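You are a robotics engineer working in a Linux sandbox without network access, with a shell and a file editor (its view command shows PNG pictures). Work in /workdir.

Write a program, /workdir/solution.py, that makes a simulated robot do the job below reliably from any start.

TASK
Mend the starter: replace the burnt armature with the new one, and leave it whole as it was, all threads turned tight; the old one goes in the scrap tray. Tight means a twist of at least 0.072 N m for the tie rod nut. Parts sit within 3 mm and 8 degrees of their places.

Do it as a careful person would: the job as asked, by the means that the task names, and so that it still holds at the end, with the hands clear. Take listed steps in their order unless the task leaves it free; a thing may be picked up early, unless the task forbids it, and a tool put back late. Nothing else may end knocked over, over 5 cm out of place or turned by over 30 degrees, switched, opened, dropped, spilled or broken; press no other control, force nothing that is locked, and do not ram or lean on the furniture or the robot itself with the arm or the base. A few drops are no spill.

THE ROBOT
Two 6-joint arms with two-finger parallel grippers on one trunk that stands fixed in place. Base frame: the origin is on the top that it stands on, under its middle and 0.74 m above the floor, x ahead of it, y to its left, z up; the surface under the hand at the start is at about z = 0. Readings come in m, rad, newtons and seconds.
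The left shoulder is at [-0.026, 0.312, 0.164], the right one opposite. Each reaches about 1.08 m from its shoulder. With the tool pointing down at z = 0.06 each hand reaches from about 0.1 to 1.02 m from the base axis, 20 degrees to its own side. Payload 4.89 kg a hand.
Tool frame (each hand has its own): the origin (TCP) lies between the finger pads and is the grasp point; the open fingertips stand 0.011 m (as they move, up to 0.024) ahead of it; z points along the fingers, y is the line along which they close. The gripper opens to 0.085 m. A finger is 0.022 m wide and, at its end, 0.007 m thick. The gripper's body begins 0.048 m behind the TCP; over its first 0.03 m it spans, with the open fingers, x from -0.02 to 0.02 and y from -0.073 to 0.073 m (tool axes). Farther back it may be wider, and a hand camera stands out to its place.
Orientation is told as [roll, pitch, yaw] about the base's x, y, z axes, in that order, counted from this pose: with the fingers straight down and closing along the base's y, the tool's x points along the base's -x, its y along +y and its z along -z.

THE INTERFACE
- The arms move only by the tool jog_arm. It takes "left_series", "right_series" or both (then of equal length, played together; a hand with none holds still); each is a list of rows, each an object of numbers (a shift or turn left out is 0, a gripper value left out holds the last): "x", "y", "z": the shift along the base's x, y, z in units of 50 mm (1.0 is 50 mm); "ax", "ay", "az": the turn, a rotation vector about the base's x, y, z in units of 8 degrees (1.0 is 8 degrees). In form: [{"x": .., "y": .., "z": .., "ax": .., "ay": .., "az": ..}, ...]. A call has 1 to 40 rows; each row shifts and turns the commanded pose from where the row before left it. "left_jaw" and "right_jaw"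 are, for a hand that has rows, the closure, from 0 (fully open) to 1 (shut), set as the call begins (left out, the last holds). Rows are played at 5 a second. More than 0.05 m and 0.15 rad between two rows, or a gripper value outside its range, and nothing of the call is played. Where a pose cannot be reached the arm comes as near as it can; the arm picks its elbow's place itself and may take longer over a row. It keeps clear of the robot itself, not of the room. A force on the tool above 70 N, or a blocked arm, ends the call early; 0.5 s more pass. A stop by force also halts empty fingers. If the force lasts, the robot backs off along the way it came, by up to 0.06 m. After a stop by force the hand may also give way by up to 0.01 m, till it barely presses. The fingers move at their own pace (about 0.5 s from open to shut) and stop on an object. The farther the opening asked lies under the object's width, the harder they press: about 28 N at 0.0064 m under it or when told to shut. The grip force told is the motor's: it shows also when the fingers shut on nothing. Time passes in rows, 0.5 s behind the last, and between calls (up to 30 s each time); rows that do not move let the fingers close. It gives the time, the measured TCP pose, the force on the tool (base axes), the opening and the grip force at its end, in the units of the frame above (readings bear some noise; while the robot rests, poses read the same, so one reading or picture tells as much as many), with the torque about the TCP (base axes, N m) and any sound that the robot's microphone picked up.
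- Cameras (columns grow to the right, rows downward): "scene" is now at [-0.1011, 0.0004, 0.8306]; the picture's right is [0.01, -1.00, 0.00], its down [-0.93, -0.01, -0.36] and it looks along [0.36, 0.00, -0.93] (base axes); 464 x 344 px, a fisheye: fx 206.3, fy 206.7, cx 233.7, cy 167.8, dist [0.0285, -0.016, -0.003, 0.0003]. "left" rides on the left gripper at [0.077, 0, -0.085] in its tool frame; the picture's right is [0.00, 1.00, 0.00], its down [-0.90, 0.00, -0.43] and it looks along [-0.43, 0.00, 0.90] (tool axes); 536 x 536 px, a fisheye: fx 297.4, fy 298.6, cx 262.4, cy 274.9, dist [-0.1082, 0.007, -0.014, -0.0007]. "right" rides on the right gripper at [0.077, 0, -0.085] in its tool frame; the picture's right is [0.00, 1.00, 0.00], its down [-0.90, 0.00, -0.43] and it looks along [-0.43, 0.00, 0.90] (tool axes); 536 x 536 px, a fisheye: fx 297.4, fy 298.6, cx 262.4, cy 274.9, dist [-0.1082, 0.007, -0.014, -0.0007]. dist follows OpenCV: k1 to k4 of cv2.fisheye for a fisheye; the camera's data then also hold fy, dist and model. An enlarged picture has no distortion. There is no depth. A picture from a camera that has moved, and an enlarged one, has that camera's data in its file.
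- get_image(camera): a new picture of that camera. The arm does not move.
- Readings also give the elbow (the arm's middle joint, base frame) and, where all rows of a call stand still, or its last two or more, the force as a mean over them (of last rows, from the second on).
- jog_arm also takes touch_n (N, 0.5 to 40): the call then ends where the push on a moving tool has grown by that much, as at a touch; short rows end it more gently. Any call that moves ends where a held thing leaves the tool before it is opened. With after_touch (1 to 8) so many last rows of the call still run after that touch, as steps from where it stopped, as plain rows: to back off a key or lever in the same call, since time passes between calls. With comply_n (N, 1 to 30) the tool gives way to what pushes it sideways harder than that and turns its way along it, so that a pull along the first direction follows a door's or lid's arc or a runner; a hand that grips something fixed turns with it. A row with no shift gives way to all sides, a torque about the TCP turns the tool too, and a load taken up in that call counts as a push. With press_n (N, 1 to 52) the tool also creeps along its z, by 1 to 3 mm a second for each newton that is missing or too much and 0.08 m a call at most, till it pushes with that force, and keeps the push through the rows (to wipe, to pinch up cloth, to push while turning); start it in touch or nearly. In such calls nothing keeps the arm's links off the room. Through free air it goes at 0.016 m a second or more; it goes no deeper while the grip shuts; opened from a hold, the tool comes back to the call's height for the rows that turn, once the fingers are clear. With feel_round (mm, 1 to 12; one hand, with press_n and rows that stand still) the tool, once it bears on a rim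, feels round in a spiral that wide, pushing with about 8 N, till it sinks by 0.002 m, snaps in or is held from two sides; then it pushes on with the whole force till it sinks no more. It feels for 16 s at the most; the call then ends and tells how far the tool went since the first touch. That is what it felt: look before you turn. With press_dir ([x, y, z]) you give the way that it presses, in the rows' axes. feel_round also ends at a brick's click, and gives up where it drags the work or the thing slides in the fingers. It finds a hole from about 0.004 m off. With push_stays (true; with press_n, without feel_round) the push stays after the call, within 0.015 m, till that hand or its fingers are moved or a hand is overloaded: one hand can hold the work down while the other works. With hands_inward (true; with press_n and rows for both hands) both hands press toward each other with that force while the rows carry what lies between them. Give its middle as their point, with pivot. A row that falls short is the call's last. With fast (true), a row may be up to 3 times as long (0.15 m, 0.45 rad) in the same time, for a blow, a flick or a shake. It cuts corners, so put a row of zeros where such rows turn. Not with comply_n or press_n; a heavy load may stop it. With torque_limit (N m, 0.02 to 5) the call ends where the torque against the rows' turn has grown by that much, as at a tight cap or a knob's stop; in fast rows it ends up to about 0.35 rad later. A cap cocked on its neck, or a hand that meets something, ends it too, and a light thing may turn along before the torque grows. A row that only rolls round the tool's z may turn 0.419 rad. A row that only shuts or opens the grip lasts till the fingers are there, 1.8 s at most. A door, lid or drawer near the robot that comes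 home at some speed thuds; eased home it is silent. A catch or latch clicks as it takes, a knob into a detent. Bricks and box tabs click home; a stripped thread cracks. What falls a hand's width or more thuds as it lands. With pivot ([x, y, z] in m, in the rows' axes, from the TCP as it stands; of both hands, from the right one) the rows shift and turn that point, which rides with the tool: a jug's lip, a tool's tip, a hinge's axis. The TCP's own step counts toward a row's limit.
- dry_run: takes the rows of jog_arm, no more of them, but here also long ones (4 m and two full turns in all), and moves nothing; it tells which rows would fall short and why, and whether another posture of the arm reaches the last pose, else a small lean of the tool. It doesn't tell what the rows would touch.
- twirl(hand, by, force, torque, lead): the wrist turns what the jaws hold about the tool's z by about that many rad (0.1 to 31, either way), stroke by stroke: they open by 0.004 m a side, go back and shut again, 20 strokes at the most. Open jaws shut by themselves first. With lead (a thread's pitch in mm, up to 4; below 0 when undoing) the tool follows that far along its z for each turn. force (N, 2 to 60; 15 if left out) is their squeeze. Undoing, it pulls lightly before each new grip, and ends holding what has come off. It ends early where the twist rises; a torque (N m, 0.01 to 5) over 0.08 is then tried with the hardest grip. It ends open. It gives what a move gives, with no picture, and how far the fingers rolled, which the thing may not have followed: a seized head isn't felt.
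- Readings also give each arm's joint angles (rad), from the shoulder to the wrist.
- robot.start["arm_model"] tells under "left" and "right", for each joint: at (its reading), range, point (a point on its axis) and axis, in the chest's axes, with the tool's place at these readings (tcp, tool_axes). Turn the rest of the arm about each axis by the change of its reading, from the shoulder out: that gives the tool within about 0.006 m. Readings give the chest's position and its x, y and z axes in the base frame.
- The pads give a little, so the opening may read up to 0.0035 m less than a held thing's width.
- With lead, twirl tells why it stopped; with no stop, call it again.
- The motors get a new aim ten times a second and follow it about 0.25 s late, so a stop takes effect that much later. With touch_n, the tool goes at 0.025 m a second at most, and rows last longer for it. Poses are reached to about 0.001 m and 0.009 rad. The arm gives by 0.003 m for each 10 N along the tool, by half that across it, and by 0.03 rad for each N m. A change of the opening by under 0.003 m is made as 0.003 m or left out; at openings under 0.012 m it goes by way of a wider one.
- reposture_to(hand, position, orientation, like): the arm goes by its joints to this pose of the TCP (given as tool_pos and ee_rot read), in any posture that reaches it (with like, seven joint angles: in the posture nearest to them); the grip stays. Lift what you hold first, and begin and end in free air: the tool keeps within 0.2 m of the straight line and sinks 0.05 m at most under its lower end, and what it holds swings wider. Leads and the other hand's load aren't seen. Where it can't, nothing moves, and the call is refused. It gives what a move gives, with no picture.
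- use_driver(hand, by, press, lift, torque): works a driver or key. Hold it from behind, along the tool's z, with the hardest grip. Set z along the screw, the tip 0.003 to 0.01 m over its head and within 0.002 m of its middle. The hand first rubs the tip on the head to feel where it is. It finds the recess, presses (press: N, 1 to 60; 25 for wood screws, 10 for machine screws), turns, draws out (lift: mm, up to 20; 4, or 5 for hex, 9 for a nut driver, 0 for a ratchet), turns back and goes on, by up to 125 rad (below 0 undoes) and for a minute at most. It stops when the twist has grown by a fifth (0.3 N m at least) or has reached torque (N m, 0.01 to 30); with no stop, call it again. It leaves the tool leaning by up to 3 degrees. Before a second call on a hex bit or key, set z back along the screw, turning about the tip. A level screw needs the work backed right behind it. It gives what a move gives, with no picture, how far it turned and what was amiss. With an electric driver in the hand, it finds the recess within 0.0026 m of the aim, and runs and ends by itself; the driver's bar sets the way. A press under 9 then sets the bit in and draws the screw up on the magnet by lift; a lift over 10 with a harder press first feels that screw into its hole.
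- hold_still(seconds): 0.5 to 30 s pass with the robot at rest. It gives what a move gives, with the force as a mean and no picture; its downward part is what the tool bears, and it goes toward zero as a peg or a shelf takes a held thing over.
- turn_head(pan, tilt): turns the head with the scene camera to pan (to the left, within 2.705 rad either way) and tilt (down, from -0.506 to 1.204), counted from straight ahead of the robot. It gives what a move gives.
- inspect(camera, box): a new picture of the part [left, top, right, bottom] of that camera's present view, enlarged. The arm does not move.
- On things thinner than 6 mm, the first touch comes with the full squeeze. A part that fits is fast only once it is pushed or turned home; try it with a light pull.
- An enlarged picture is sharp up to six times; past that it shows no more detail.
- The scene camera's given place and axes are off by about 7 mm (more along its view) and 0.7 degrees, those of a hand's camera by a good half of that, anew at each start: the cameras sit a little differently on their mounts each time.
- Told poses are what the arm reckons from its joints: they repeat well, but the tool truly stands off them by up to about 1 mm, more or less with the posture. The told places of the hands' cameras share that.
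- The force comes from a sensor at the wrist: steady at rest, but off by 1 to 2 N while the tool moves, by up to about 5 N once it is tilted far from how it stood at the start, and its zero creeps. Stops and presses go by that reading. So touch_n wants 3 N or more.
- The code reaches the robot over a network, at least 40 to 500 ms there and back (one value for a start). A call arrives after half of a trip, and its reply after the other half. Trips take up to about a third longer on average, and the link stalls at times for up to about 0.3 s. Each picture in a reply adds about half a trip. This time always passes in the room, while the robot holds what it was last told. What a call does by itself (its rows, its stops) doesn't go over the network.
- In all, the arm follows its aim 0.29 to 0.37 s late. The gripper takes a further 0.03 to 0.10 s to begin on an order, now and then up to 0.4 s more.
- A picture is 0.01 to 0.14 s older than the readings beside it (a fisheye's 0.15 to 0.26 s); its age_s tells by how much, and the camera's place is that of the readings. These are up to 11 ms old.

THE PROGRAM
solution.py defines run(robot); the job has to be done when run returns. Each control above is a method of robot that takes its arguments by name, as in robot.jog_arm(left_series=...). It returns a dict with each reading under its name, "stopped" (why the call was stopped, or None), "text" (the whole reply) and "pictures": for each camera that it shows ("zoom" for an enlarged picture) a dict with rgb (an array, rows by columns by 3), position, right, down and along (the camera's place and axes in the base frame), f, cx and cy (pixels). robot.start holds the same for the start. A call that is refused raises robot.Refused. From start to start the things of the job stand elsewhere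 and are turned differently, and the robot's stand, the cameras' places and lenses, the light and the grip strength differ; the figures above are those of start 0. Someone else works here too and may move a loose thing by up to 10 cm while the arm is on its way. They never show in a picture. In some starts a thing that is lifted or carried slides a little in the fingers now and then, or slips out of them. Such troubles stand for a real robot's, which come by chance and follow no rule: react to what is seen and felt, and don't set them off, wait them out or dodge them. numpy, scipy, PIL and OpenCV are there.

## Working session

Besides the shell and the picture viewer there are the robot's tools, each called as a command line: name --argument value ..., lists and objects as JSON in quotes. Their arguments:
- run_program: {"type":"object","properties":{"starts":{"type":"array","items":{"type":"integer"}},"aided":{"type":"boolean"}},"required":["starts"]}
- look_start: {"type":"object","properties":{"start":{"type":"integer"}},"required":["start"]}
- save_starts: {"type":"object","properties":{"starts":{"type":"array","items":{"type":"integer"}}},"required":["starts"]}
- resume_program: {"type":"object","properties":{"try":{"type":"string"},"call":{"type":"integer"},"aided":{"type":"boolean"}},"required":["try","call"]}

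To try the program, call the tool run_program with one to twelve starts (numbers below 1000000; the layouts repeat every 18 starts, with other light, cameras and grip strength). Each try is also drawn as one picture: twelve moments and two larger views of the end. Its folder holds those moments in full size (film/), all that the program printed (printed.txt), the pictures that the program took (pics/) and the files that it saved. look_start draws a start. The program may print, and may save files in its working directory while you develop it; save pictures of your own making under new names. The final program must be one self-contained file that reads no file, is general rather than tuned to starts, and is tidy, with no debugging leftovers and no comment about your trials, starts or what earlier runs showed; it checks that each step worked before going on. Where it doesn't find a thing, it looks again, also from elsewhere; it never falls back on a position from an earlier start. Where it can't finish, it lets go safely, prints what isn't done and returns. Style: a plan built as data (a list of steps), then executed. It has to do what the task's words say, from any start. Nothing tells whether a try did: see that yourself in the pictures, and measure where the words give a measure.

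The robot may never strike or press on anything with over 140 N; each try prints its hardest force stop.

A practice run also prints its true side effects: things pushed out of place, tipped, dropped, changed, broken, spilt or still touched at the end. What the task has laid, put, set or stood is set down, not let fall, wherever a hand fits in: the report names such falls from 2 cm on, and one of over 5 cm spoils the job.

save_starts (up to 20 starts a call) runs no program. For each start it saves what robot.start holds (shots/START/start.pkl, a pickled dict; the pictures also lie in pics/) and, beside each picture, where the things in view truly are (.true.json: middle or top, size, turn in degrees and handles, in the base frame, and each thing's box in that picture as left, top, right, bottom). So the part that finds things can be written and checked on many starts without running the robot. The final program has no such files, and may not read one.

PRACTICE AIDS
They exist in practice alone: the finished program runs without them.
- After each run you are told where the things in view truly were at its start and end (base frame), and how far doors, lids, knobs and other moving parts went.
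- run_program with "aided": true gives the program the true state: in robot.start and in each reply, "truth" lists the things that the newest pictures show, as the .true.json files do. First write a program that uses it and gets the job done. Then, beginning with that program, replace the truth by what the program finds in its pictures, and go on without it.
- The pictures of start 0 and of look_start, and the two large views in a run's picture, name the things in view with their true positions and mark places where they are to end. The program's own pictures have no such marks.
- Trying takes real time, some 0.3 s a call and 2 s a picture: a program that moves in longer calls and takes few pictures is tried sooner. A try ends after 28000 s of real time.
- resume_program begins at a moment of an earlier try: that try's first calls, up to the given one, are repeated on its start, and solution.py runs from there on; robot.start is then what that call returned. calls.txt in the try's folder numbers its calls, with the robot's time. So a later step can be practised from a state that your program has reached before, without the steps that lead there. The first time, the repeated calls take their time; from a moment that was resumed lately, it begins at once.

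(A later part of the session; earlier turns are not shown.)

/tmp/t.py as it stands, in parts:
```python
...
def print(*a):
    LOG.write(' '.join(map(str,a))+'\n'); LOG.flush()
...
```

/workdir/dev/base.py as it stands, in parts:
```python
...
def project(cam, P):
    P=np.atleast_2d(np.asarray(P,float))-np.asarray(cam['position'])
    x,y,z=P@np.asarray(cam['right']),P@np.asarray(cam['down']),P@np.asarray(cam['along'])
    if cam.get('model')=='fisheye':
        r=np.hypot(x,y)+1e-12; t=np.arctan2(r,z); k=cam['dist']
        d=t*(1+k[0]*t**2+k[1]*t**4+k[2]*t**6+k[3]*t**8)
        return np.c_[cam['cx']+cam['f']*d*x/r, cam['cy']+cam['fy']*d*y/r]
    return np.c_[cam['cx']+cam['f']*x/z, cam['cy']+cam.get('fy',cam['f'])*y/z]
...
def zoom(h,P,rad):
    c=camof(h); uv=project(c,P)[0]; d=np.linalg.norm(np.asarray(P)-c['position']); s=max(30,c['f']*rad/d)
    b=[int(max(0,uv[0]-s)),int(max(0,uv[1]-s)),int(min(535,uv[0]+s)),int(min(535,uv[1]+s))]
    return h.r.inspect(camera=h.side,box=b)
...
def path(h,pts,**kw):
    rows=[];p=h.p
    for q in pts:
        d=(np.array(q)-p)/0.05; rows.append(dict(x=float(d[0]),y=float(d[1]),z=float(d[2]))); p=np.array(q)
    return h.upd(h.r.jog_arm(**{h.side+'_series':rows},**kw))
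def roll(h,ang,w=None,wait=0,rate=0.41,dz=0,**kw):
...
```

View /tmp/m.png

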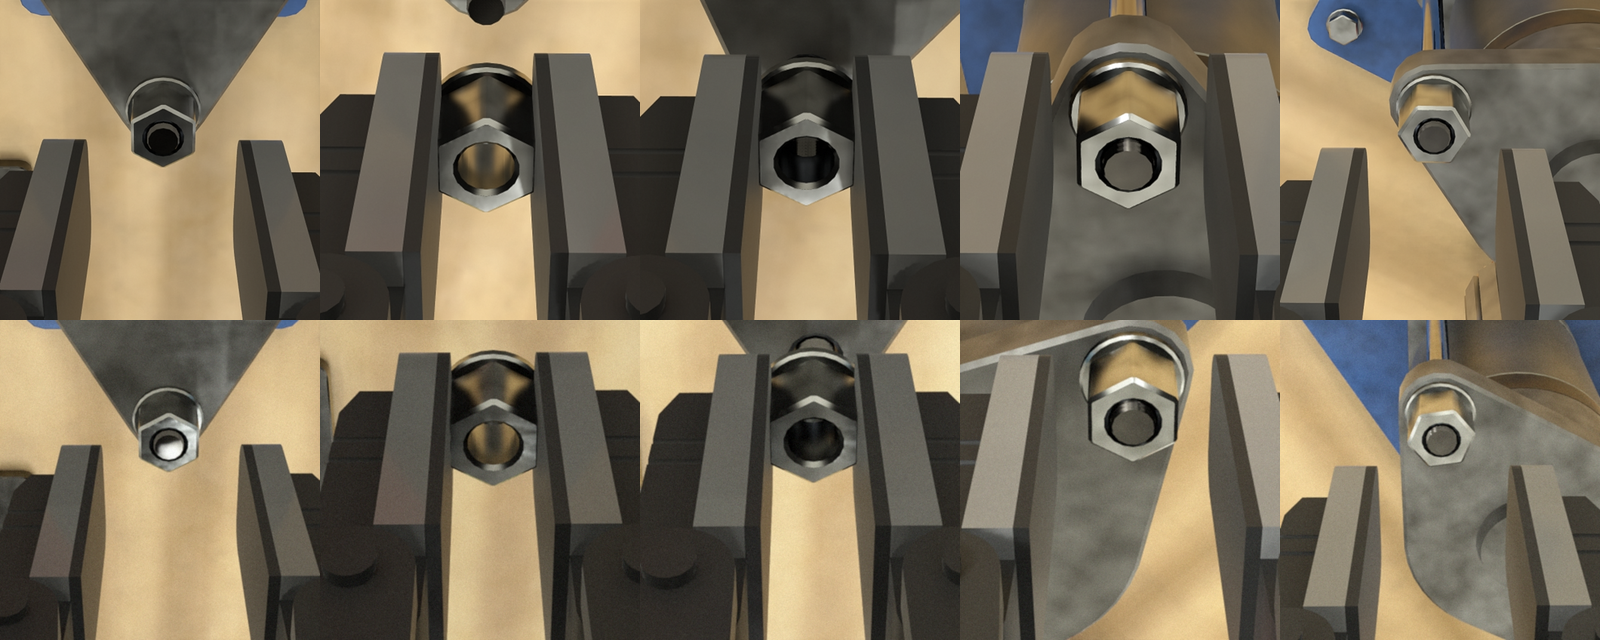

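```bash
mkdir -p /workdir/src; cd /workdir; cat > src/a_geom.py <<'E'
"""Mend the starter: swap its burnt armature for the new one and close it up tight.

Frames are 4x4 matrices. A part's frame has its origin under its middle and z up its axis, and
the jaws close along its y. A hand's frame sits at the TCP, with z up while the fingers point down.
"""
from dataclasses import dataclass
from itertools import product

import cv2
import numpy as np
from scipy.ndimage import map_coordinates
from scipy.spatial.transform import Rotation

UP = np.array([0.0, 0.0, 1.0])


class Trouble(Exception):
    """Something did not work out; the step is tried again from what is seen then."""


# ---------------------------------------------------------------- frames

def frame(place=(0, 0, 0), yaw=0.0, pitch=0.0, roll=0.0):
    pose = np.eye(4)
    pose[:3, :3] = Rotation.from_euler('xyz', [roll, pitch, yaw]).as_matrix()
    pose[:len(place), 3] = place
    return pose


def shift(x=0.0, y=0.0, z=0.0):
    return frame((x, y, z))


def nudge(six):
    """The frame for a small shift and rotation vector."""
    pose = shift(*six[:3])
    pose[:3, :3] = Rotation.from_rotvec(six[3:]).as_matrix()
    return pose


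def apply(pose, points):
    return np.asarray(points, float) @ pose[:3, :3].T + pose[:3, 3]


def yaw_of(pose):
    return np.arctan2(-pose[0, 1], pose[1, 1])


def lean_of(pose):
    return np.arccos(np.clip(pose[2, 2], -1, 1))


def wrap(angle, period=2 * np.pi):
    return (angle + period / 2) % period - period / 2


def apart(a, b):
    """Level distance between two frames."""
    return np.linalg.norm(a[:2, 3] - b[:2, 3])
E
cat > src/b_view.py <<'E'


# ---------------------------------------------------------------- pictures

class View:
    """One picture with its camera; `mount` corrects the camera's told place."""

    def __init__(self, picture, mount=np.zeros(6)):
        self.picture, self.mount = picture, mount
        self.rgb = np.asarray(picture['rgb'], np.float32)
        self.told = shift(*picture['position'])
        self.told[:3, :3] = np.transpose([picture[k] for k in ('right', 'down', 'along')])

    @property
    def camera(self):
        return self.told @ nudge(self.mount)

    def project(self, points):
        camera, p = self.camera, self.picture
        x, y, z = np.moveaxis((points - camera[:3, 3]) @ camera[:3, :3], -1, 0)
        if p.get('model') == 'fisheye':
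            radius = np.hypot(x, y) + 1e-12
            angle = np.minimum(np.arctan2(radius, z), 1.25)
            scale = angle * np.polyval([*p['dist'][::-1], 1], angle ** 2) / radius
        else:
            scale = 1 / np.maximum(z, 1e-3)
        return np.stack([p['cx'] + p['f'] * scale * x, p['cy'] + p.get('fy', p['f']) * scale * y], -1)

    def pixel(self, point):
        """The size in metres of one pixel at that point."""
        return abs((point - self.camera[:3, 3]) @ self.camera[:3, 2]) / self.picture['f']

    def edges(self, outline, pose):
        """The outline's points that face the camera, and their normals in the picture."""
        points = apply(pose, outline[:, :3])
        along, facing = outline[:, 3:6] @ pose[:3, :3].T, outline[:, 6:] @ pose[:3, :3].T
        sight = self.camera[:3, 3] - points
        shown = np.sum(facing * sight, 1) >= 0.1 * np.linalg.norm(facing, axis=1) * np.linalg.norm(sight, axis=1)
        at = self.project(points)
        shown &= np.all((at > 4) & (at < np.array(self.rgb.shape[1::-1]) - 5), 1)
        tangent = self.project(points + 1e-4 * along) - at
        normal = tangent[:, ::-1] * [1, -1] / (np.linalg.norm(tangent, axis=1)[:, None] + 1e-12)
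        return shown, at, normal

    def edge_field(self, blur):
        """Per pixel, the doubled angle of the edge there, as a vector of length 0 to 1."""
        image = cv2.GaussianBlur(np.log(self.rgb + 25), (0, 0), blur)
        gx, gy = (cv2.Sobel(image, -1, *axes) * blur / 8 for axes in ((1, 0), (0, 1)))
        strength = np.sum(gx ** 2 + gy ** 2, -1) + 0.05 ** 2
        return np.dstack([np.sum(gx ** 2 - gy ** 2, -1), np.sum(2 * gx * gy, -1)]) / strength[..., None]

    def nearest_edges(self, at, normal, reach):
        """How far along each normal the clearest edge lies, and how clear it is (0 to 1)."""
        steps = np.arange(-reach - 1.5, reach + 1.6, 0.5)
        line = at[:, None] + steps[:, None] * normal[:, None]
        image = cv2.GaussianBlur(self.rgb, (0, 0), 0.9)
        colour = np.stack([map_coordinates(image[..., c], [line[..., 1], line[..., 0]], order=1, mode='nearest')
                           for c in range(3)], -1)
        slope = np.linalg.norm(colour[:, 4:] - colour[:, :-4], axis=-1) / (colour[:, 2:-2].mean((1, 2))[:, None] + 25)
        left, middle, right = slope[:, :-2], slope[:, 1:-1], slope[:, 2:]
        where = steps[3:-3] + 0.25 * (right - left) / np.maximum(2 * middle - left - right, 1e-9)
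        clear = np.where((middle > left) & (middle >= right), middle ** 2 / (middle ** 2 + 0.15 ** 2), 0)
        best = np.argmax(clear * np.exp(-np.minimum(np.abs(where) / reach, 9) ** 2), 1), 
        rows = np.arange(len(at))
        found = clear[rows, best[0]]
        return np.where(found > 0, where[rows, best[0]], 0), found


def search(view, outline, pose, radius, step, turns=(0.0,)):
    """Slide and turn the outline in its own plane; the best pose and its score (0 to 1)."""
    field = view.edge_field(max(1.0, 0.6 * step / view.pixel(apply(pose, outline[:, :3]).mean(0))))
    line = np.arange(-round(radius / step), round(radius / step) + 1) * step
    grid = np.array([(x, y, 0) for x, y in product(line, line) if np.hypot(x, y) <= radius + step / 2])
    outline = outline[::max(1, round(step / SPACING))]
    best = (-1.0, pose)
    for turn in turns:
        turned = pose @ frame(yaw=turn)
        shown, _, normal = view.edges(outline, turned)
        if shown.sum() < 8:
            continue
        nx, ny = normal[shown].T
        doubled = np.c_[nx ** 2 - ny ** 2, 2 * nx * ny]
        points = apply(turned, outline[shown, :3])
        for part in np.array_split(grid, 1 + len(grid) * len(points) // 400000):
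            at = view.project(points + (part @ pose[:3, :3].T)[:, None]).astype(np.float32)
            scores = np.mean(np.sum(cv2.remap(field, at, None, cv2.INTER_LINEAR) * doubled, -1), -1)
            if scores.max() > best[0]:
                best = (scores.max(), pose @ frame(part[scores.argmax()], turn))
    return best[1], float(best[0])


def refine(views, outline, pose, give, mount_give=np.zeros(6), reaches=(4, 3, 2, 1.5, 1.5)):
    """Pull the outline onto the edges of the views; the pose and the share of it that matches.

    `give` and `mount_give` say how far the pose and the views' mount may be off, axis by axis.
    """
    give = np.r_[give, mount_give]
    free, mount = np.flatnonzero(give), views[0].mount

    def placed(change):
        full = np.zeros(12)
        full[free] = change * give[free]
        for view in views:
            view.mount = mount + full[6:]
        return pose @ nudge(full[:6])

    change = np.zeros(len(free))
    for reach in reaches:
        slopes, gaps, weights = [], [], []
        for view in views:
            shown, at, normal = view.edges(outline, placed(change))
            at, normal, points = at[shown], normal[shown], outline[shown, :3]
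            gap, clear = view.nearest_edges(at, normal, reach)
            moved = [view.project(apply(placed(change + d), points)) - at for d in 1e-3 * np.eye(len(free))]
            slopes.append(1e3 * np.sum(np.array(moved) * normal, -1).T)
            gaps.append(gap)
            weights.append(clear)
        slope, gap, clear = map(np.concatenate, (slopes, gaps, weights))
        step = np.zeros(len(free))
        for _ in range(6):
            weight = clear / (1 + ((gap - slope @ step) / (0.35 * reach)) ** 2) ** 2 / 4
            step = np.linalg.solve(slope.T * weight @ slope + np.eye(len(free)), slope.T * weight @ gap - change)
        change = change + step
    return placed(change), float(np.sum(clear[np.abs(gap - slope @ step) < 1.0]) / max(len(gap), 20))
E
cat > src/c_shapes.py <<'E'


# ---------------------------------------------------------------- outlines of the parts

SPACING = 0.001


def rim(corners, z, radius=0.0, side=0):
    """Points along a level convex edge: the hull of circles (x, y[, r]) at height z.

    Each row holds a point, its tangent and the way it faces. With `side` 1 or -1 the edge is a
    lower one that shows only from outside or from inside.
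    """
    angle = np.linspace(0, 2 * np.pi, 96, endpoint=False)
    cloud = np.vstack([np.array(c[:2]) + (c[2] if len(c) > 2 else radius) * np.c_[np.cos(angle), np.sin(angle)]
                       for c in corners])
    hull = cv2.convexHull((cloud * 1000).astype(np.float32))[:, 0].astype(float) / 1000
    legs = np.roll(hull, -1, 0) - hull
    length = np.linalg.norm(legs, axis=1)
    ends = np.cumsum(length)
    count = round(ends[-1] / SPACING)
    run = (np.arange(count) + 0.5) * ends[-1] / count
    leg = np.searchsorted(ends, run)
    along = legs[leg] / length[leg, None]
    points = hull[leg] + along * (run - ends[leg] + length[leg])[:, None]
    zero = np.zeros(count)
    return np.c_[points, zero + z, along, zero, side * along[:, 1], -side * along[:, 0], zero]


def circle(radius, z, x=0.0, y=0.0, side=0):
    return rim([(x, y)], z, radius, side)


def box(length, width, z, radius=0.0):
    return rim(list(product((radius - length / 2, length / 2 - radius), (radius - width / 2, width / 2 - radius))), z, radius)


def hexagon(across, z):
    return rim([across / np.sqrt(3) * np.array([np.cos(a), np.sin(a)]) for a in np.arange(6) * np.pi / 3], z)


def moved(outline, pose):
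    turn = pose[:3, :3].T
    return np.c_[apply(pose, outline[:, :3]), outline[:, 3:6] @ turn, outline[:, 6:] @ turn]
E
cat > dev/load.py <<'E'
import sys,json,glob,os,numpy as np,cv2
from PIL import Image
_src=''.join(open(f).read() for f in sorted(glob.glob('/workdir/src/[a-y]_*.py')))
exec(compile(_src,'sol','exec'),globals())
def pic(path):
    d=json.load(open(path[:-4]+'.json')); d['rgb']=np.array(Image.open(path).convert('RGB')); return d
def pics(run,pat='*zoom.png'): return sorted(glob.glob(f'/workdir/runs/{run}/pics/{pat}'))
def draw(view,items,scale=1,im=None):
    im=cv2.resize(np.clip(view.rgb,0,255).astype(np.uint8),None,fx=scale,fy=scale,interpolation=cv2.INTER_CUBIC)
    for o,p in items:
        sh,at,n=view.edges(o,p)
        for u,v in at[sh]: cv2.circle(im,(int(round(((u+.5)*scale-.5)*16)),int(round(((v+.5)*scale-.5)*16))),10,(0,255,0),-1,cv2.LINE_AA,4)
    return im
def sheet(ims,cols,out='/tmp/m.png',size=None):
    if size: ims=[cv2.resize(i,(size,size*i.shape[0]//i.shape[1]),interpolation=cv2.INTER_AREA) for i in ims]
    h=max(i.shape[0] for i in ims); w=max(i.shape[1] for i in ims)
    W=np.zeros((h*((len(ims)+cols-1)//cols),w*cols,3),np.uint8)
    for k,i in enumerate(ims): W[h*(k//cols):h*(k//cols)+i.shape[0],w*(k%cols):w*(k%cols)+i.shape[1]]=i
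    Image.fromarray(W).save(out)
SS=[(.355,-.235),(.305,-.285),(.355,-.235),(.305,-.235),(.255,-.385),(.355,-.385),(.355,-.235),(.255,-.235),(.355,-.285),(.305,-.285),(.255,-.385),(.255,-.385),(.255,-.235),(.355,-.235),(.355,-.235),(.255,-.385),(.305,-.435),(.255,-.235)]
np.set_printoptions(precision=2,suppress=True,linewidth=200)
E
cat > dev/cal1.py <<'E'
import sys; sys.path.insert(0,'/workdir/dev')
from load import *
import time
F=dict(cover=rim([(0,0,.029),(.039,0,.0095),(-.039,0,.0095)],.128),boss=circle(.0115,.132),base=box(.128,.104,.006,.008),
  n1=moved(hexagon(.012,.140),shift(.039)),n2=moved(hexagon(.012,.140),shift(-.039)))
M=np.vstack(list(F.values())); top=np.vstack([F[k] for k in('cover','boss','n1','n2')])
for s in [4]:
    V=[View(pic(p)) for p in pics(f'010_start{s}')[1:5]]
    S=frame(SS[s%18],np.pi/2)
    t=time.time()
    ims=[]
    for v in V:
        p,sc=search(v,top,S,0.012,0.001,np.radians([-2,0,2])); print((p[:3,3]-S[:3,3])*1000,sc)
        p,q=refine([v],M,p,[.005,.005,.005,.02,.02,.02],reaches=(8,6,4,3,2,1.5)); print((p[:3,3]-S[:3,3])*1000,q,time.time()-t)
        ims.append(draw(v,[(M,p)],1.5))
    sheet(ims,2)
E
python3 dev/cal1.py
```

```text
[ 0. -1.  0.] 0.5999402125328207
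[ 0.26 -2.34  7.53] 0.4542560577392578 0.11960458755493164
[0. 0. 0.] 0.6312975822035302
[-0.89 -1.3   0.69] 0.38655614852905273 0.24297618865966797
[0. 0. 0.] 0.566739685030078
[-1.33 -1.16  0.65] 0.4334624707698822 0.348952054977417
[0. 1. 0.] 0.6227890130941077
[-0.83  1.11  0.77] 0.4265078902244568 0.4613642692565918
```

View /tmp/m.png

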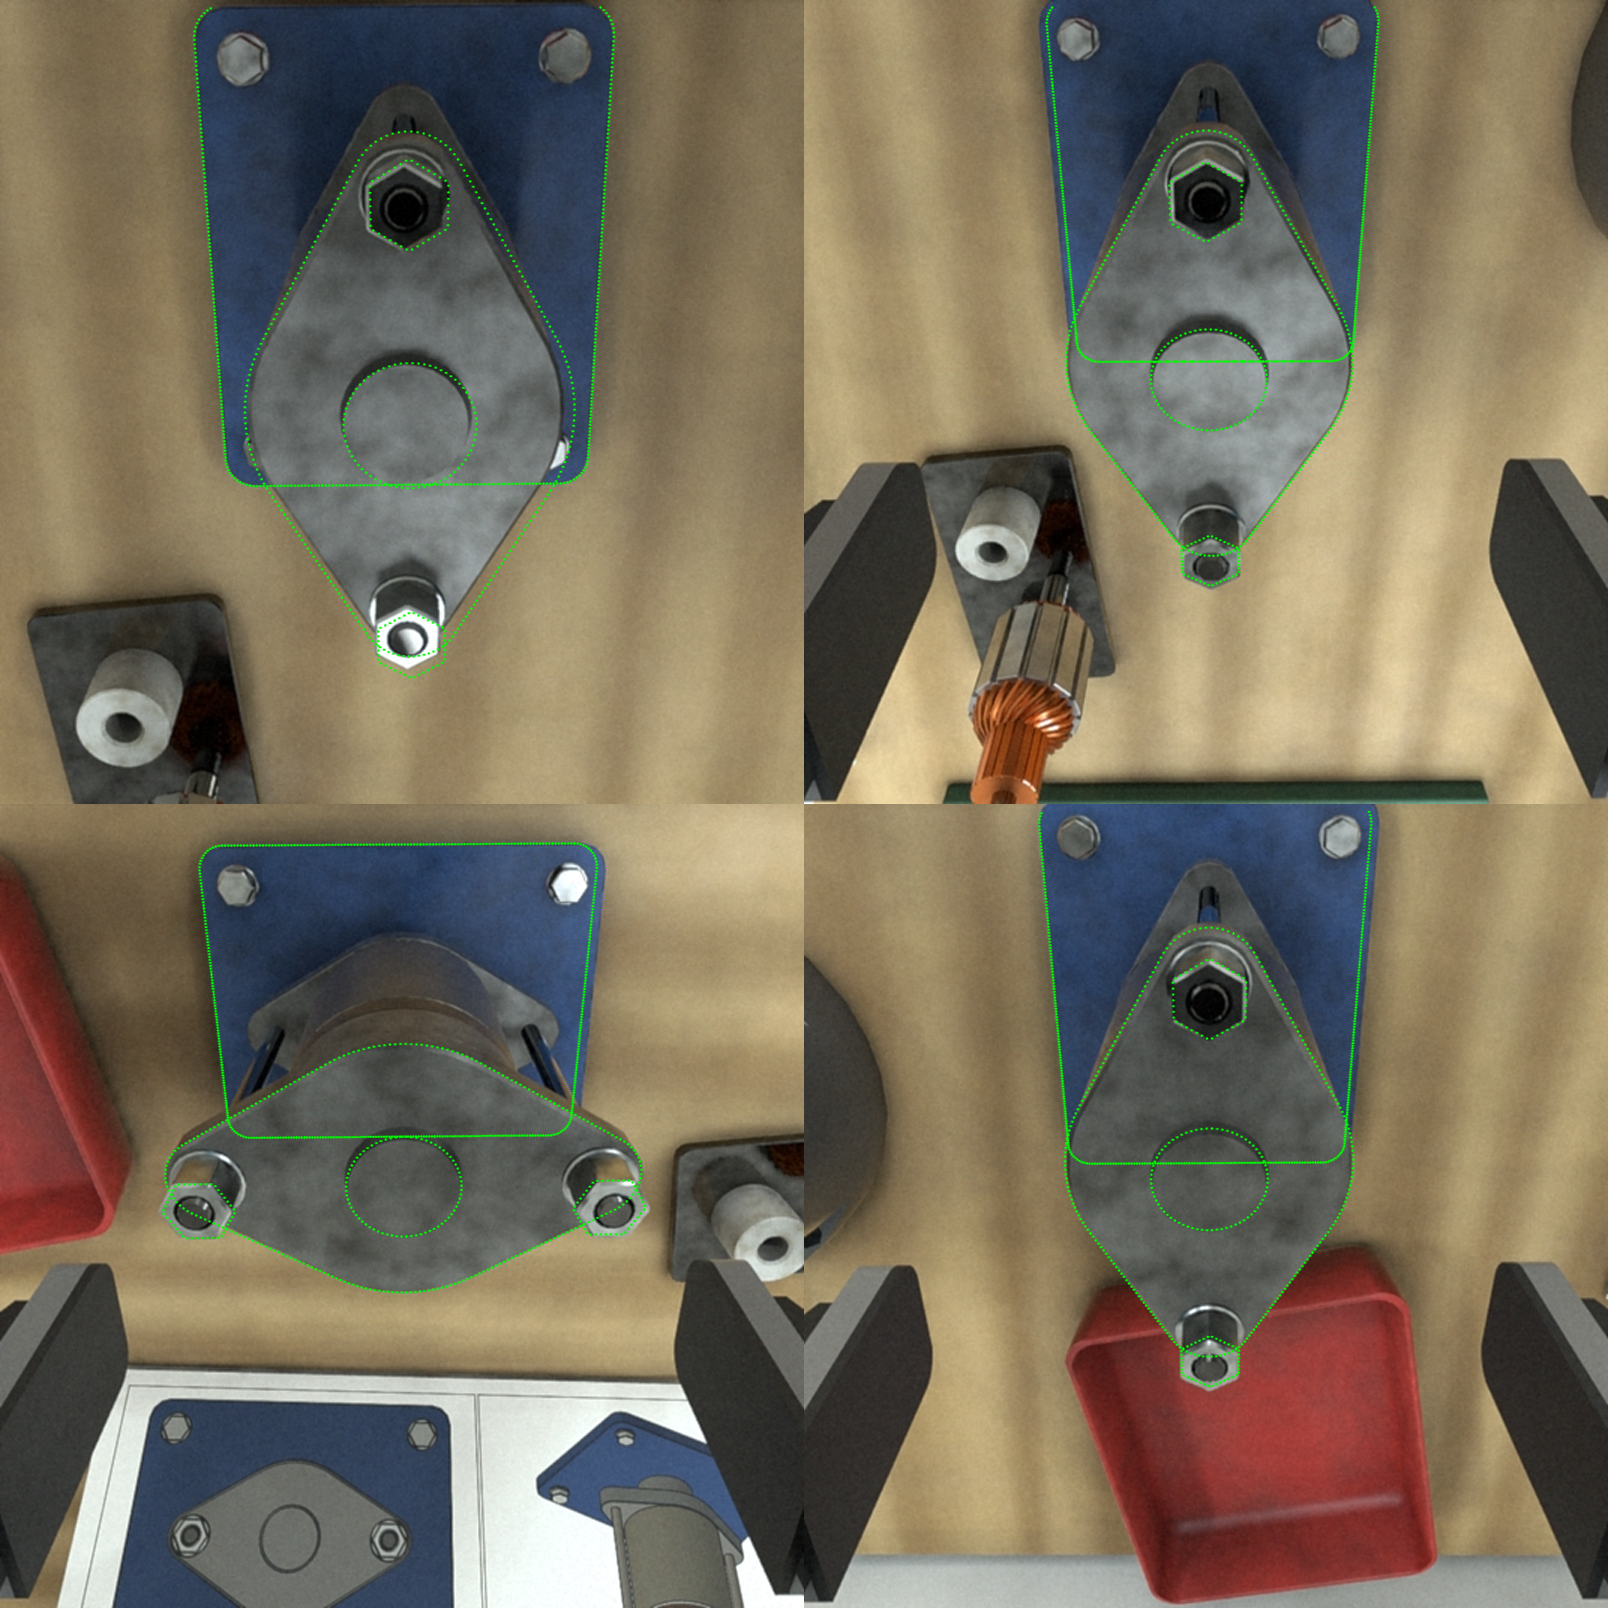

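```bash
cd /workdir; cat > dev/dims.py <<'E'
import sys; sys.path.insert(0,'/workdir/dev')
from load import *
def featfit(items,o,reaches=(5,3,2,1.5),fitz=True):
    """items: (view,pose); returns normal offset (outward) and dz"""
    d=np.zeros(2)
    def mod(d):
        m=o.copy(); m[:,0]+=d[0]*o[:,4]; m[:,1]-=d[0]*o[:,3]; m[:,2]+=d[1]; return m
    for r in reaches:
        J=[];G=[];W=[]
        for v,p in items:
            sh,at,n=v.edges(mod(d),p)
            if not sh.any(): continue
            g,c=v.nearest_edges(at[sh],n[sh],r)
            J.append(np.array([np.sum((v.project(apply(p,mod(d+e)[sh,:3]))-at[sh])*n[sh],1)/1e-5 for e in 1e-5*np.eye(2)]).T); G.append(g); W.append(c)
        J,G,W=map(np.concatenate,(J,G,W)); s=np.zeros(2)
        for _ in range(8):
            w=W/(1+((G-J@s)/(0.35*r))**2)**2
            s=np.linalg.solve(J.T*w@J+np.diag([1,1 if fitz else 1e15]),J.T*w@G)
        d+=s
    return d*1000,np.sum(W[np.abs(G-J@s)<1])/len(G)
E
cat > dev/cal2.py <<'E'
import sys; sys.path.insert(0,'/workdir/dev')
from dims import *
import pickle
def model(zb,rc=.0287,re=.0092,zc=.128,hx=.0118,zn=.140,rb=.0112,zbo=.132,db=0):
    return dict(cover=rim([(0,0,rc),(.039,0,re),(-.039,0,re)],zc),boss=circle(rb,zbo),base=box(.128+db,.104+db,zb,.008),
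      n1=moved(hexagon(hx,zn),shift(.039)),n2=moved(hexagon(hx,zn),shift(-.039)),rod1=circle(.003,.141,.039),rod2=circle(.003,.141,-.039))
F=model(float(sys.argv[1]))
M=np.vstack([F[k] for k in('cover','boss','n1','n2','base')]); top=np.vstack([F[k] for k in('cover','boss','n1','n2')])
items=[]
for s in [1,4,5,7,8,12,20,21,24,27,28]:
    V=[View(pic(p)) for p in pics(f'010_start{s}')[1:5]]
    S=frame(SS[s%18],np.pi/2)
    p,q=refine(V,M,S,[.005,.005,.0001,.002,.002,.02],[.004]*3+[.007]*3,reaches=(16,12,8,6,4,3,2,1.5,1.5))
    print(s,(p[:3,3]-S[:3,3])*1000,Rotation.from_matrix(S[:3,:3].T@p[:3,:3]).as_rotvec()*1000,'mount',V[0].mount*1000,round(q,2))
    items+=[(v,p) for v in V]
for k,o in F.items(): print(k,featfit(items,o))
E
python3 dev/cal2.py 0.012
```

```text
1 [-0.69 -0.47 -0.  ] [ 1.19 -0.08  2.06] mount [-0.91  1.13 -5.06 -4.34 -0.27  0.46] 0.28
4 [0.37 0.12 0.  ] [-1.23 -0.11  6.06] mount [ 0.17 -0.64  1.71 -5.49 -0.82  0.3 ] 0.52
5 [-0.64  0.82 -0.  ] [-0.32 -1.64 -2.36] mount [-1.49  3.11 -5.4   1.93  3.08  1.27] 0.52
7 [-0.92 -0.2  -0.  ] [ 1.21  0.83 -5.79] mount [ 2.86  3.83 -3.73 -8.36 -2.95 -3.24] 0.54
8 [0.01 0.44 0.  ] [ 2.57 -0.57 -6.6 ] mount [ -0.92   0.94   3.75  -0.78 -18.83  -9.6 ] 0.28
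12 [ 0.9  0.6 -0. ] [-0.11  0.17 -3.56] mount [ 0.51  2.98  1.46 -0.7  -3.79 -2.36] 0.52
20 [-0.61  0.67  0.  ] [ 1.   -0.9   1.93] mount [ 4.4  -3.38 -1.33 -5.89 -1.2  -2.33] 0.54
21 [-0.2   0.9  -0.01] [-0.3   0.9  -0.28] mount [  0.22  -4.03 -11.02  -8.25  -1.48  -0.64] 0.57
24 [-0.64  0.67  0.  ] [ 0.42  0.57 -1.21] mount [-0.75 -1.42  5.94 -7.25 -0.11 -0.06] 0.55
27 [ 0.41 -0.07  0.  ] [-1.74 -0.8   2.22] mount [-2.5  -1.03  6.78 -7.51  3.53  2.26] 0.47
28 [ 0.16  0.36 -0.01] [-0.08 -0.47  3.3 ] mount [  1.85  -4.2  -13.99  -6.53  -2.17  -1.3 ] 0.54
cover (array([ 0.02, -0.01]), np.float32(0.47678453))
boss (array([-0.15,  0.71]), np.float32(0.36522636))
base (array([ 0.05, -0.43]), np.float32(0.5611022))
n1 (array([-0.1 ,  0.83]), np.float32(0.4656266))
n2 (array([0.16, 0.73]), np.float32(0.45134217))
rod1 (array([ 0.42, -0.48]), np.float32(0.4501853))
rod2 (array([0.4 , 0.59]), np.float32(0.5310939))
```

```bash
cd /workdir; python3 - <<'E'
import re
s=open('src/b_view.py').read()
s=s.replace("def search(view, outline, pose, radius, step, turns=(0.0,)):","def search(view, outline, pose, radius, step, turns=(0.0,), lifts=(0.0,)):")
s=s.replace("""    for turn in turns:
        turned = pose @ frame(yaw=turn)""","""    for turn, lift in product(turns, lifts):
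        turned = pose @ frame((0, 0, lift), turn)""")
s=s.replace("pose @ frame(part[scores.argmax()], turn))","pose @ frame(part[scores.argmax()] + lift * UP, turn))")
s=s.replace("""        best = np.argmax(clear * np.exp(-np.minimum(np.abs(where) / reach, 9) ** 2), 1), 
        rows = np.arange(len(at))
        found = clear[rows, best[0]]
        return np.where(found > 0, where[rows, best[0]], 0), found""","""        best = np.arange(len(at)), np.argmax(clear * np.exp(-(steps[3:-3] / reach) ** 2), 1)
        return np.where(clear[best] > 0, where[best], 0), clear[best]""")
open('src/b_view.py','w').write(s)
E
cat > dev/cal2.py <<'E'
import sys; sys.path.insert(0,'/workdir/dev')
from dims import *
import pickle
def model(zb,rc=.0287,re=.0092,zc=.128,hx=.0118,zn=.140,rb=.0112,zbo=.132,db=0):
    return dict(cover=rim([(0,0,rc),(.039,0,re),(-.039,0,re)],zc),boss=circle(rb,zbo),base=box(.128+db,.104+db,zb,.008),
      n1=moved(hexagon(hx,zn),shift(.039)),n2=moved(hexagon(hx,zn),shift(-.039)),rod1=circle(.003,.141,.039),rod2=circle(.003,.141,-.039))
F=eval('model(%s)'%sys.argv[1])
M=np.vstack([F[k] for k in('cover','boss','n1','n2','base')]); top=np.vstack([F[k] for k in('cover','boss','n1','n2')])
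items=[];ims=[];out={}
for s in [1,4,5,7,8,12,20,21,24,27,28]:
    V=[View(pic(p)) for p in pics(f'010_start{s}')[1:5]]
    S=frame(SS[s%18],np.pi/2)
    A=[];b=[]
    for v in V:
        p,sc=search(v,M,S,0.02,0.002,[0],np.arange(-.02,.021,.004))
        p,sc=search(v,M,p,0.003,0.0007,np.radians([-1.5,0,1.5]),np.arange(-.004,.0041,.001))
        p,q=refine([v],M,p,[.002,.002,.002,.01,.01,.01])
        A.append(np.c_[np.eye(3)[:,:2],-v.told[:3,:3]]); b.append(apply(p,[0,0,.13])-[0,0,.13])
    x=np.linalg.lstsq(np.vstack(A),np.concatenate(b),rcond=None)[0]
    for v in V: v.mount=np.r_[x[2:],0,0,0]
    p,q=refine(V,M,frame(x[:2],np.pi/2),[.005,.005,.0001,.002,.002,.02],[.004]*3+[.01]*3,reaches=(8,6,4,3,2,1.5,1.5))
    print(s,(p[:3,3]-S[:3,3])*1000,Rotation.from_matrix(S[:3,:3].T@p[:3,:3]).as_rotvec()*1000,'mount',V[0].mount*1000,round(q,2))
    items+=[(v,p) for v in V]; out[s]=(V[0].mount,p)
for k,o in F.items(): print(k,featfit(items,o))
pickle.dump(out,open('/tmp/cal.pkl','wb'))
sheet([draw(v,[(M,p)],1.5) for v,p in items[0:4]],2)
E
time python3 dev/cal2.py 0.012
```

```text
1 [-0.75 -0.16  0.  ] [-1.27  1.82  3.06] mount [ -1.14   3.9   -2.49 -16.02   0.75   0.44] 0.5
4 [0.37 0.13 0.  ] [-1.18 -0.2   5.68] mount [ 0.21 -0.65  1.72 -5.54 -1.04  0.77] 0.52
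5 [-0.64  0.82 -0.  ] [-0.27 -1.64 -1.92] mount [-1.53  3.12 -5.41  1.99  3.32  0.88] 0.52
7 [-0.92 -0.14  0.  ] [ 1.12  0.59 -5.34] mount [ 2.87  3.76 -3.74 -8.75 -2.89 -3.71] 0.54
8 [0.05 0.7  0.  ] [-0.05  0.19 -5.8 ] mount [-5.7  -0.71  7.45 -1.64 -3.94 -3.6 ] 0.53
12 [ 0.9  0.6 -0. ] [-0.12  0.14 -3.18] mount [ 0.49  2.99  1.46 -0.64 -3.64 -2.73] 0.52
20 [-0.61  0.67  0.  ] [ 0.87 -0.98  1.66] mount [ 4.44 -3.44 -1.35 -6.17 -1.39 -2.02] 0.53
21 [-0.19  0.9  -0.  ] [-0.48  1.02  0.03] mount [  0.25  -4.1  -11.08  -8.53  -1.53  -0.92] 0.56
24 [-0.63  0.7   0.  ] [ 0.38  0.39 -0.84] mount [-0.77 -1.46  5.96 -7.47  0.01 -0.33] 0.55
27 [ 0.41 -0.08  0.  ] [-1.8  -0.88  2.45] mount [-2.54 -1.07  6.79 -7.69  3.7   2.05] 0.47
28 [0.18 0.47 0.  ] [-0.21 -1.1   3.05] mount [  1.87  -4.08 -14.12  -5.78  -2.27  -1.17] 0.55
cover (array([ 0.03, -0.01]), np.float32(0.5429398))
boss (array([-0.13,  0.7 ]), np.float32(0.4371333))
base (array([ 0.05, -0.5 ]), np.float32(0.5943275))
n1 (array([0.06, 0.58]), np.float32(0.52151704))
n2 (array([0.13, 0.76]), np.float32(0.4957525))
rod1 (array([0.47, 0.87]), np.float32(0.56830645))
rod2 (array([0.38, 0.66]), np.float32(0.5927469))
real	0m16.575s
user	0m16.470s
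sys	0m0.698s
```

View /tmp/m.png

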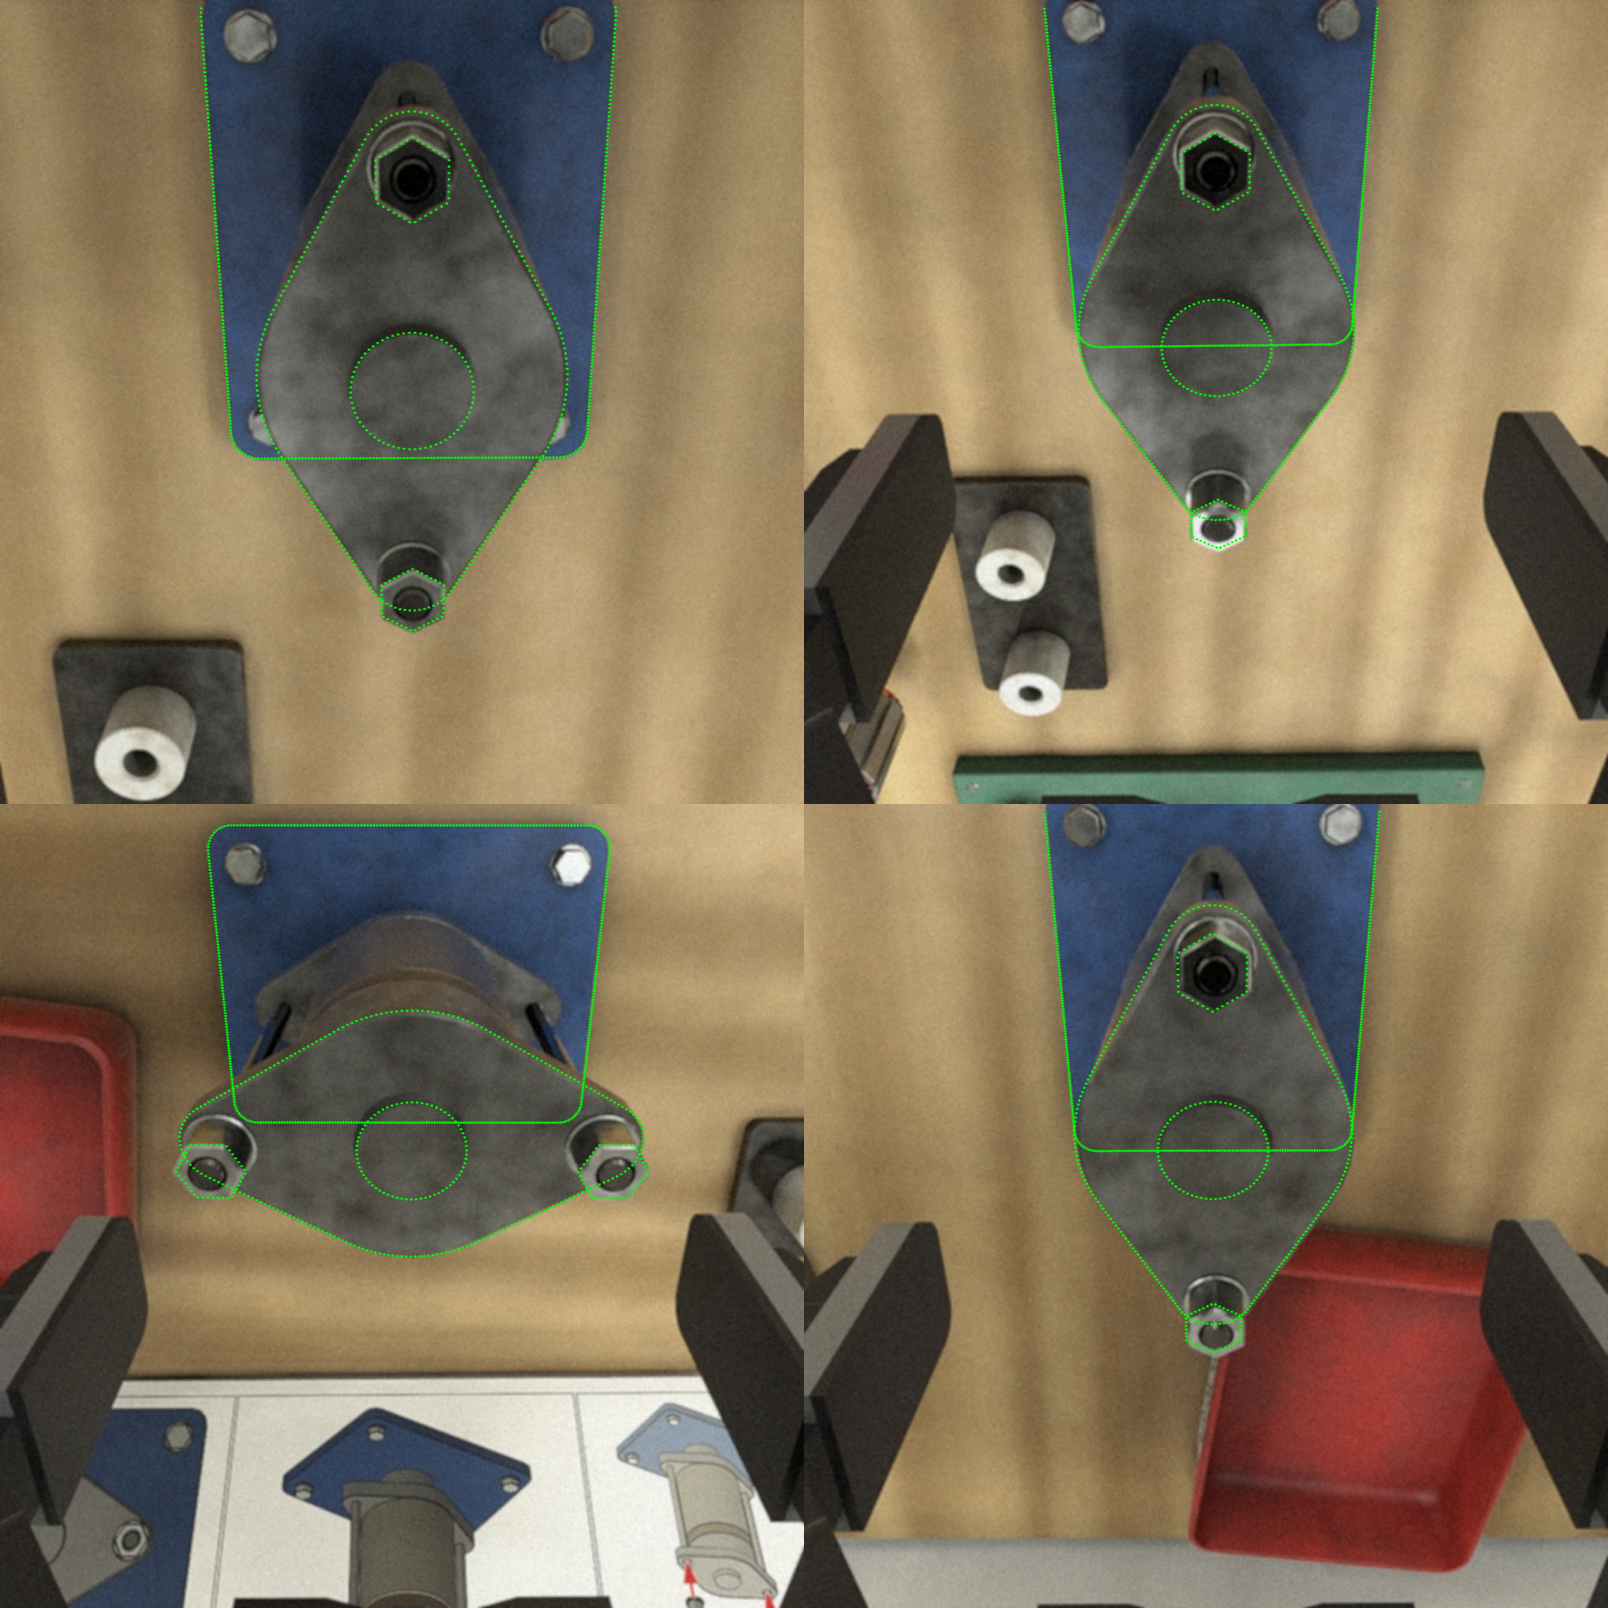

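```bash
cd /workdir; python3 - <<'E'
s=open('src/b_view.py').read()
s=s.replace("""        sight = self.camera[:3, 3] - points
        shown = np.sum(facing * sight, 1) >= 0.1 * np.linalg.norm(facing, axis=1) * np.linalg.norm(sight, axis=1)
""","""        shown = np.sum(facing * (self.camera[:3, 3] - points), 1) >= 0
""")
open('src/b_view.py','w').write(s)
s=open('dev/cal2.py').read()
a=s.index('def model'); b=s.index('F=eval')
s=s[:a]+'''def model(zb=.011,rc=.0287,re=.0092,zc=.1273,hx=.012,zn=.140,rb=.0111,zbo=.132,db=0,zl=.121):
    C=[(0,0,rc),(.039,0,re),(-.039,0,re)]
    return dict(cover=rim(C,zc,side=-1),covern=rim(C,zc,side=1),coverl=rim(C,zl,side=1),boss=circle(rb,zbo),bossl=circle(rb,.128,side=1),base=rim(list(product((-.056-db,.056+db),(-.044-db,.044+db))),zb,.008,side=-1),
      basel=rim(list(product((-.056-db,.056+db),(-.044-db,.044+db))),0,.008,side=1),
      n1=moved(hexagon(hx,zn),shift(.039)),n2=moved(hexagon(hx,zn),shift(-.039)),rod1=circle(.0034,.141,.039),rod2=circle(.0034,.141,-.039),fl=np.vstack([circle(.0075,.1295,x,side=1) for x in(.039,-.039)]),
      bolts=np.vstack([circle(.0055,.017,x,y) for x in(.051,-.051) for y in(.039,-.039)]))
'''+s[b:]
s=s.replace("('cover','boss','n1','n2','base')])","('cover','boss','n1','n2','base','basel')])")
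s=s.replace("sheet([draw(v,[(M,p)],1.5) for v,p in items[0:4]],2)","sheet([draw(v,[(np.vstack(list(F.values())),p)],3)[a:a+1000,b:b+800] for (v,p),a,b in zip(items[13:15],(0,300),(400,200))],2)")
open('dev/cal2.py','w').write(s)
E
time python3 dev/cal2.py ""
```

```text
1 [-0.75 -0.47  0.  ] [-0.14  0.54  2.68] mount [-1.59  4.65 -1.88 -9.66  1.87  1.54] 0.53
4 [0.39 0.11 0.  ] [-1.02 -1.03  5.54] mount [ 0.21 -0.31  2.45 -2.14 -1.19  1.21] 0.59
5 [-0.66  0.86 -0.  ] [-0.11 -2.61 -1.46] mount [-1.53  3.66 -4.4   5.68  3.35  0.93] 0.56
7 [-0.9  -0.29  0.  ] [ 1.64  0.33 -5.24] mount [ 2.63  4.57 -3.04 -2.79 -2.17 -3.63] 0.59
8 [0.08 0.65 0.  ] [-0.43 -0.21 -6.79] mount [-5.69 -0.68  7.99  1.15 -4.08 -3.47] 0.56
12 [ 0.94  0.55 -0.  ] [-0.34 -0.81 -3.51] mount [ 0.48  3.8   2.1   5.83 -3.61 -3.15] 0.57
20 [-0.54  0.68  0.  ] [ 0.7  -1.58  1.98] mount [ 4.45 -2.29 -0.69  1.87 -1.39 -2.94] 0.58
21 [-0.18  0.78  0.  ] [ 0.44 -0.63 -1.68] mount [  0.07  -3.4  -10.41  -2.2   -1.3    1.03] 0.6
24 [-0.63  0.45  0.  ] [ 0.5  -0.52 -1.47] mount [-1.27 -0.91  6.11 -1.64  1.48  1.2 ] 0.59
27 [0.6  0.11 0.  ] [-4.3  -1.5   0.92] mount [-2.63 -1.52  6.44 -6.53  3.61  2.93] 0.54
28 [0.21 0.3  0.  ] [-0.77  0.42  1.97] mount [  2.    -3.8  -13.48  -1.65  -2.95  -0.24] 0.58
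cover (array([ 0.04, -0.11]), np.float32(0.6413778))
covern (array([0.21, 0.55]), np.float32(0.43922535))
coverl (array([-0.05, -1.63]), np.float32(0.4856376))
boss (array([-0.02, -0.  ]), np.float32(0.45727932))
bossl (array([ 0.8 , -0.21]), np.float32(0.6267773))
base (array([ 0.28, -1.42]), np.float32(0.58481085))
basel (array([0.19, 3.52]), np.float32(0.7780588))
n1 (array([-0.4 ,  0.38]), np.float32(0.55864036))
n2 (array([0.03, 0.  ]), np.float32(0.5110775))
rod1 (array([ 0.43, -0.49]), np.float32(0.71936774))
rod2 (array([ 0.33, -0.47]), np.float32(0.6892571))
fl (array([-0.29, -0.33]), np.float32(0.7340778))
bolts (array([0.04, 0.15]), np.float32(0.17542492))
real	0m14.691s
user	0m14.647s
sys	0m0.584s
```

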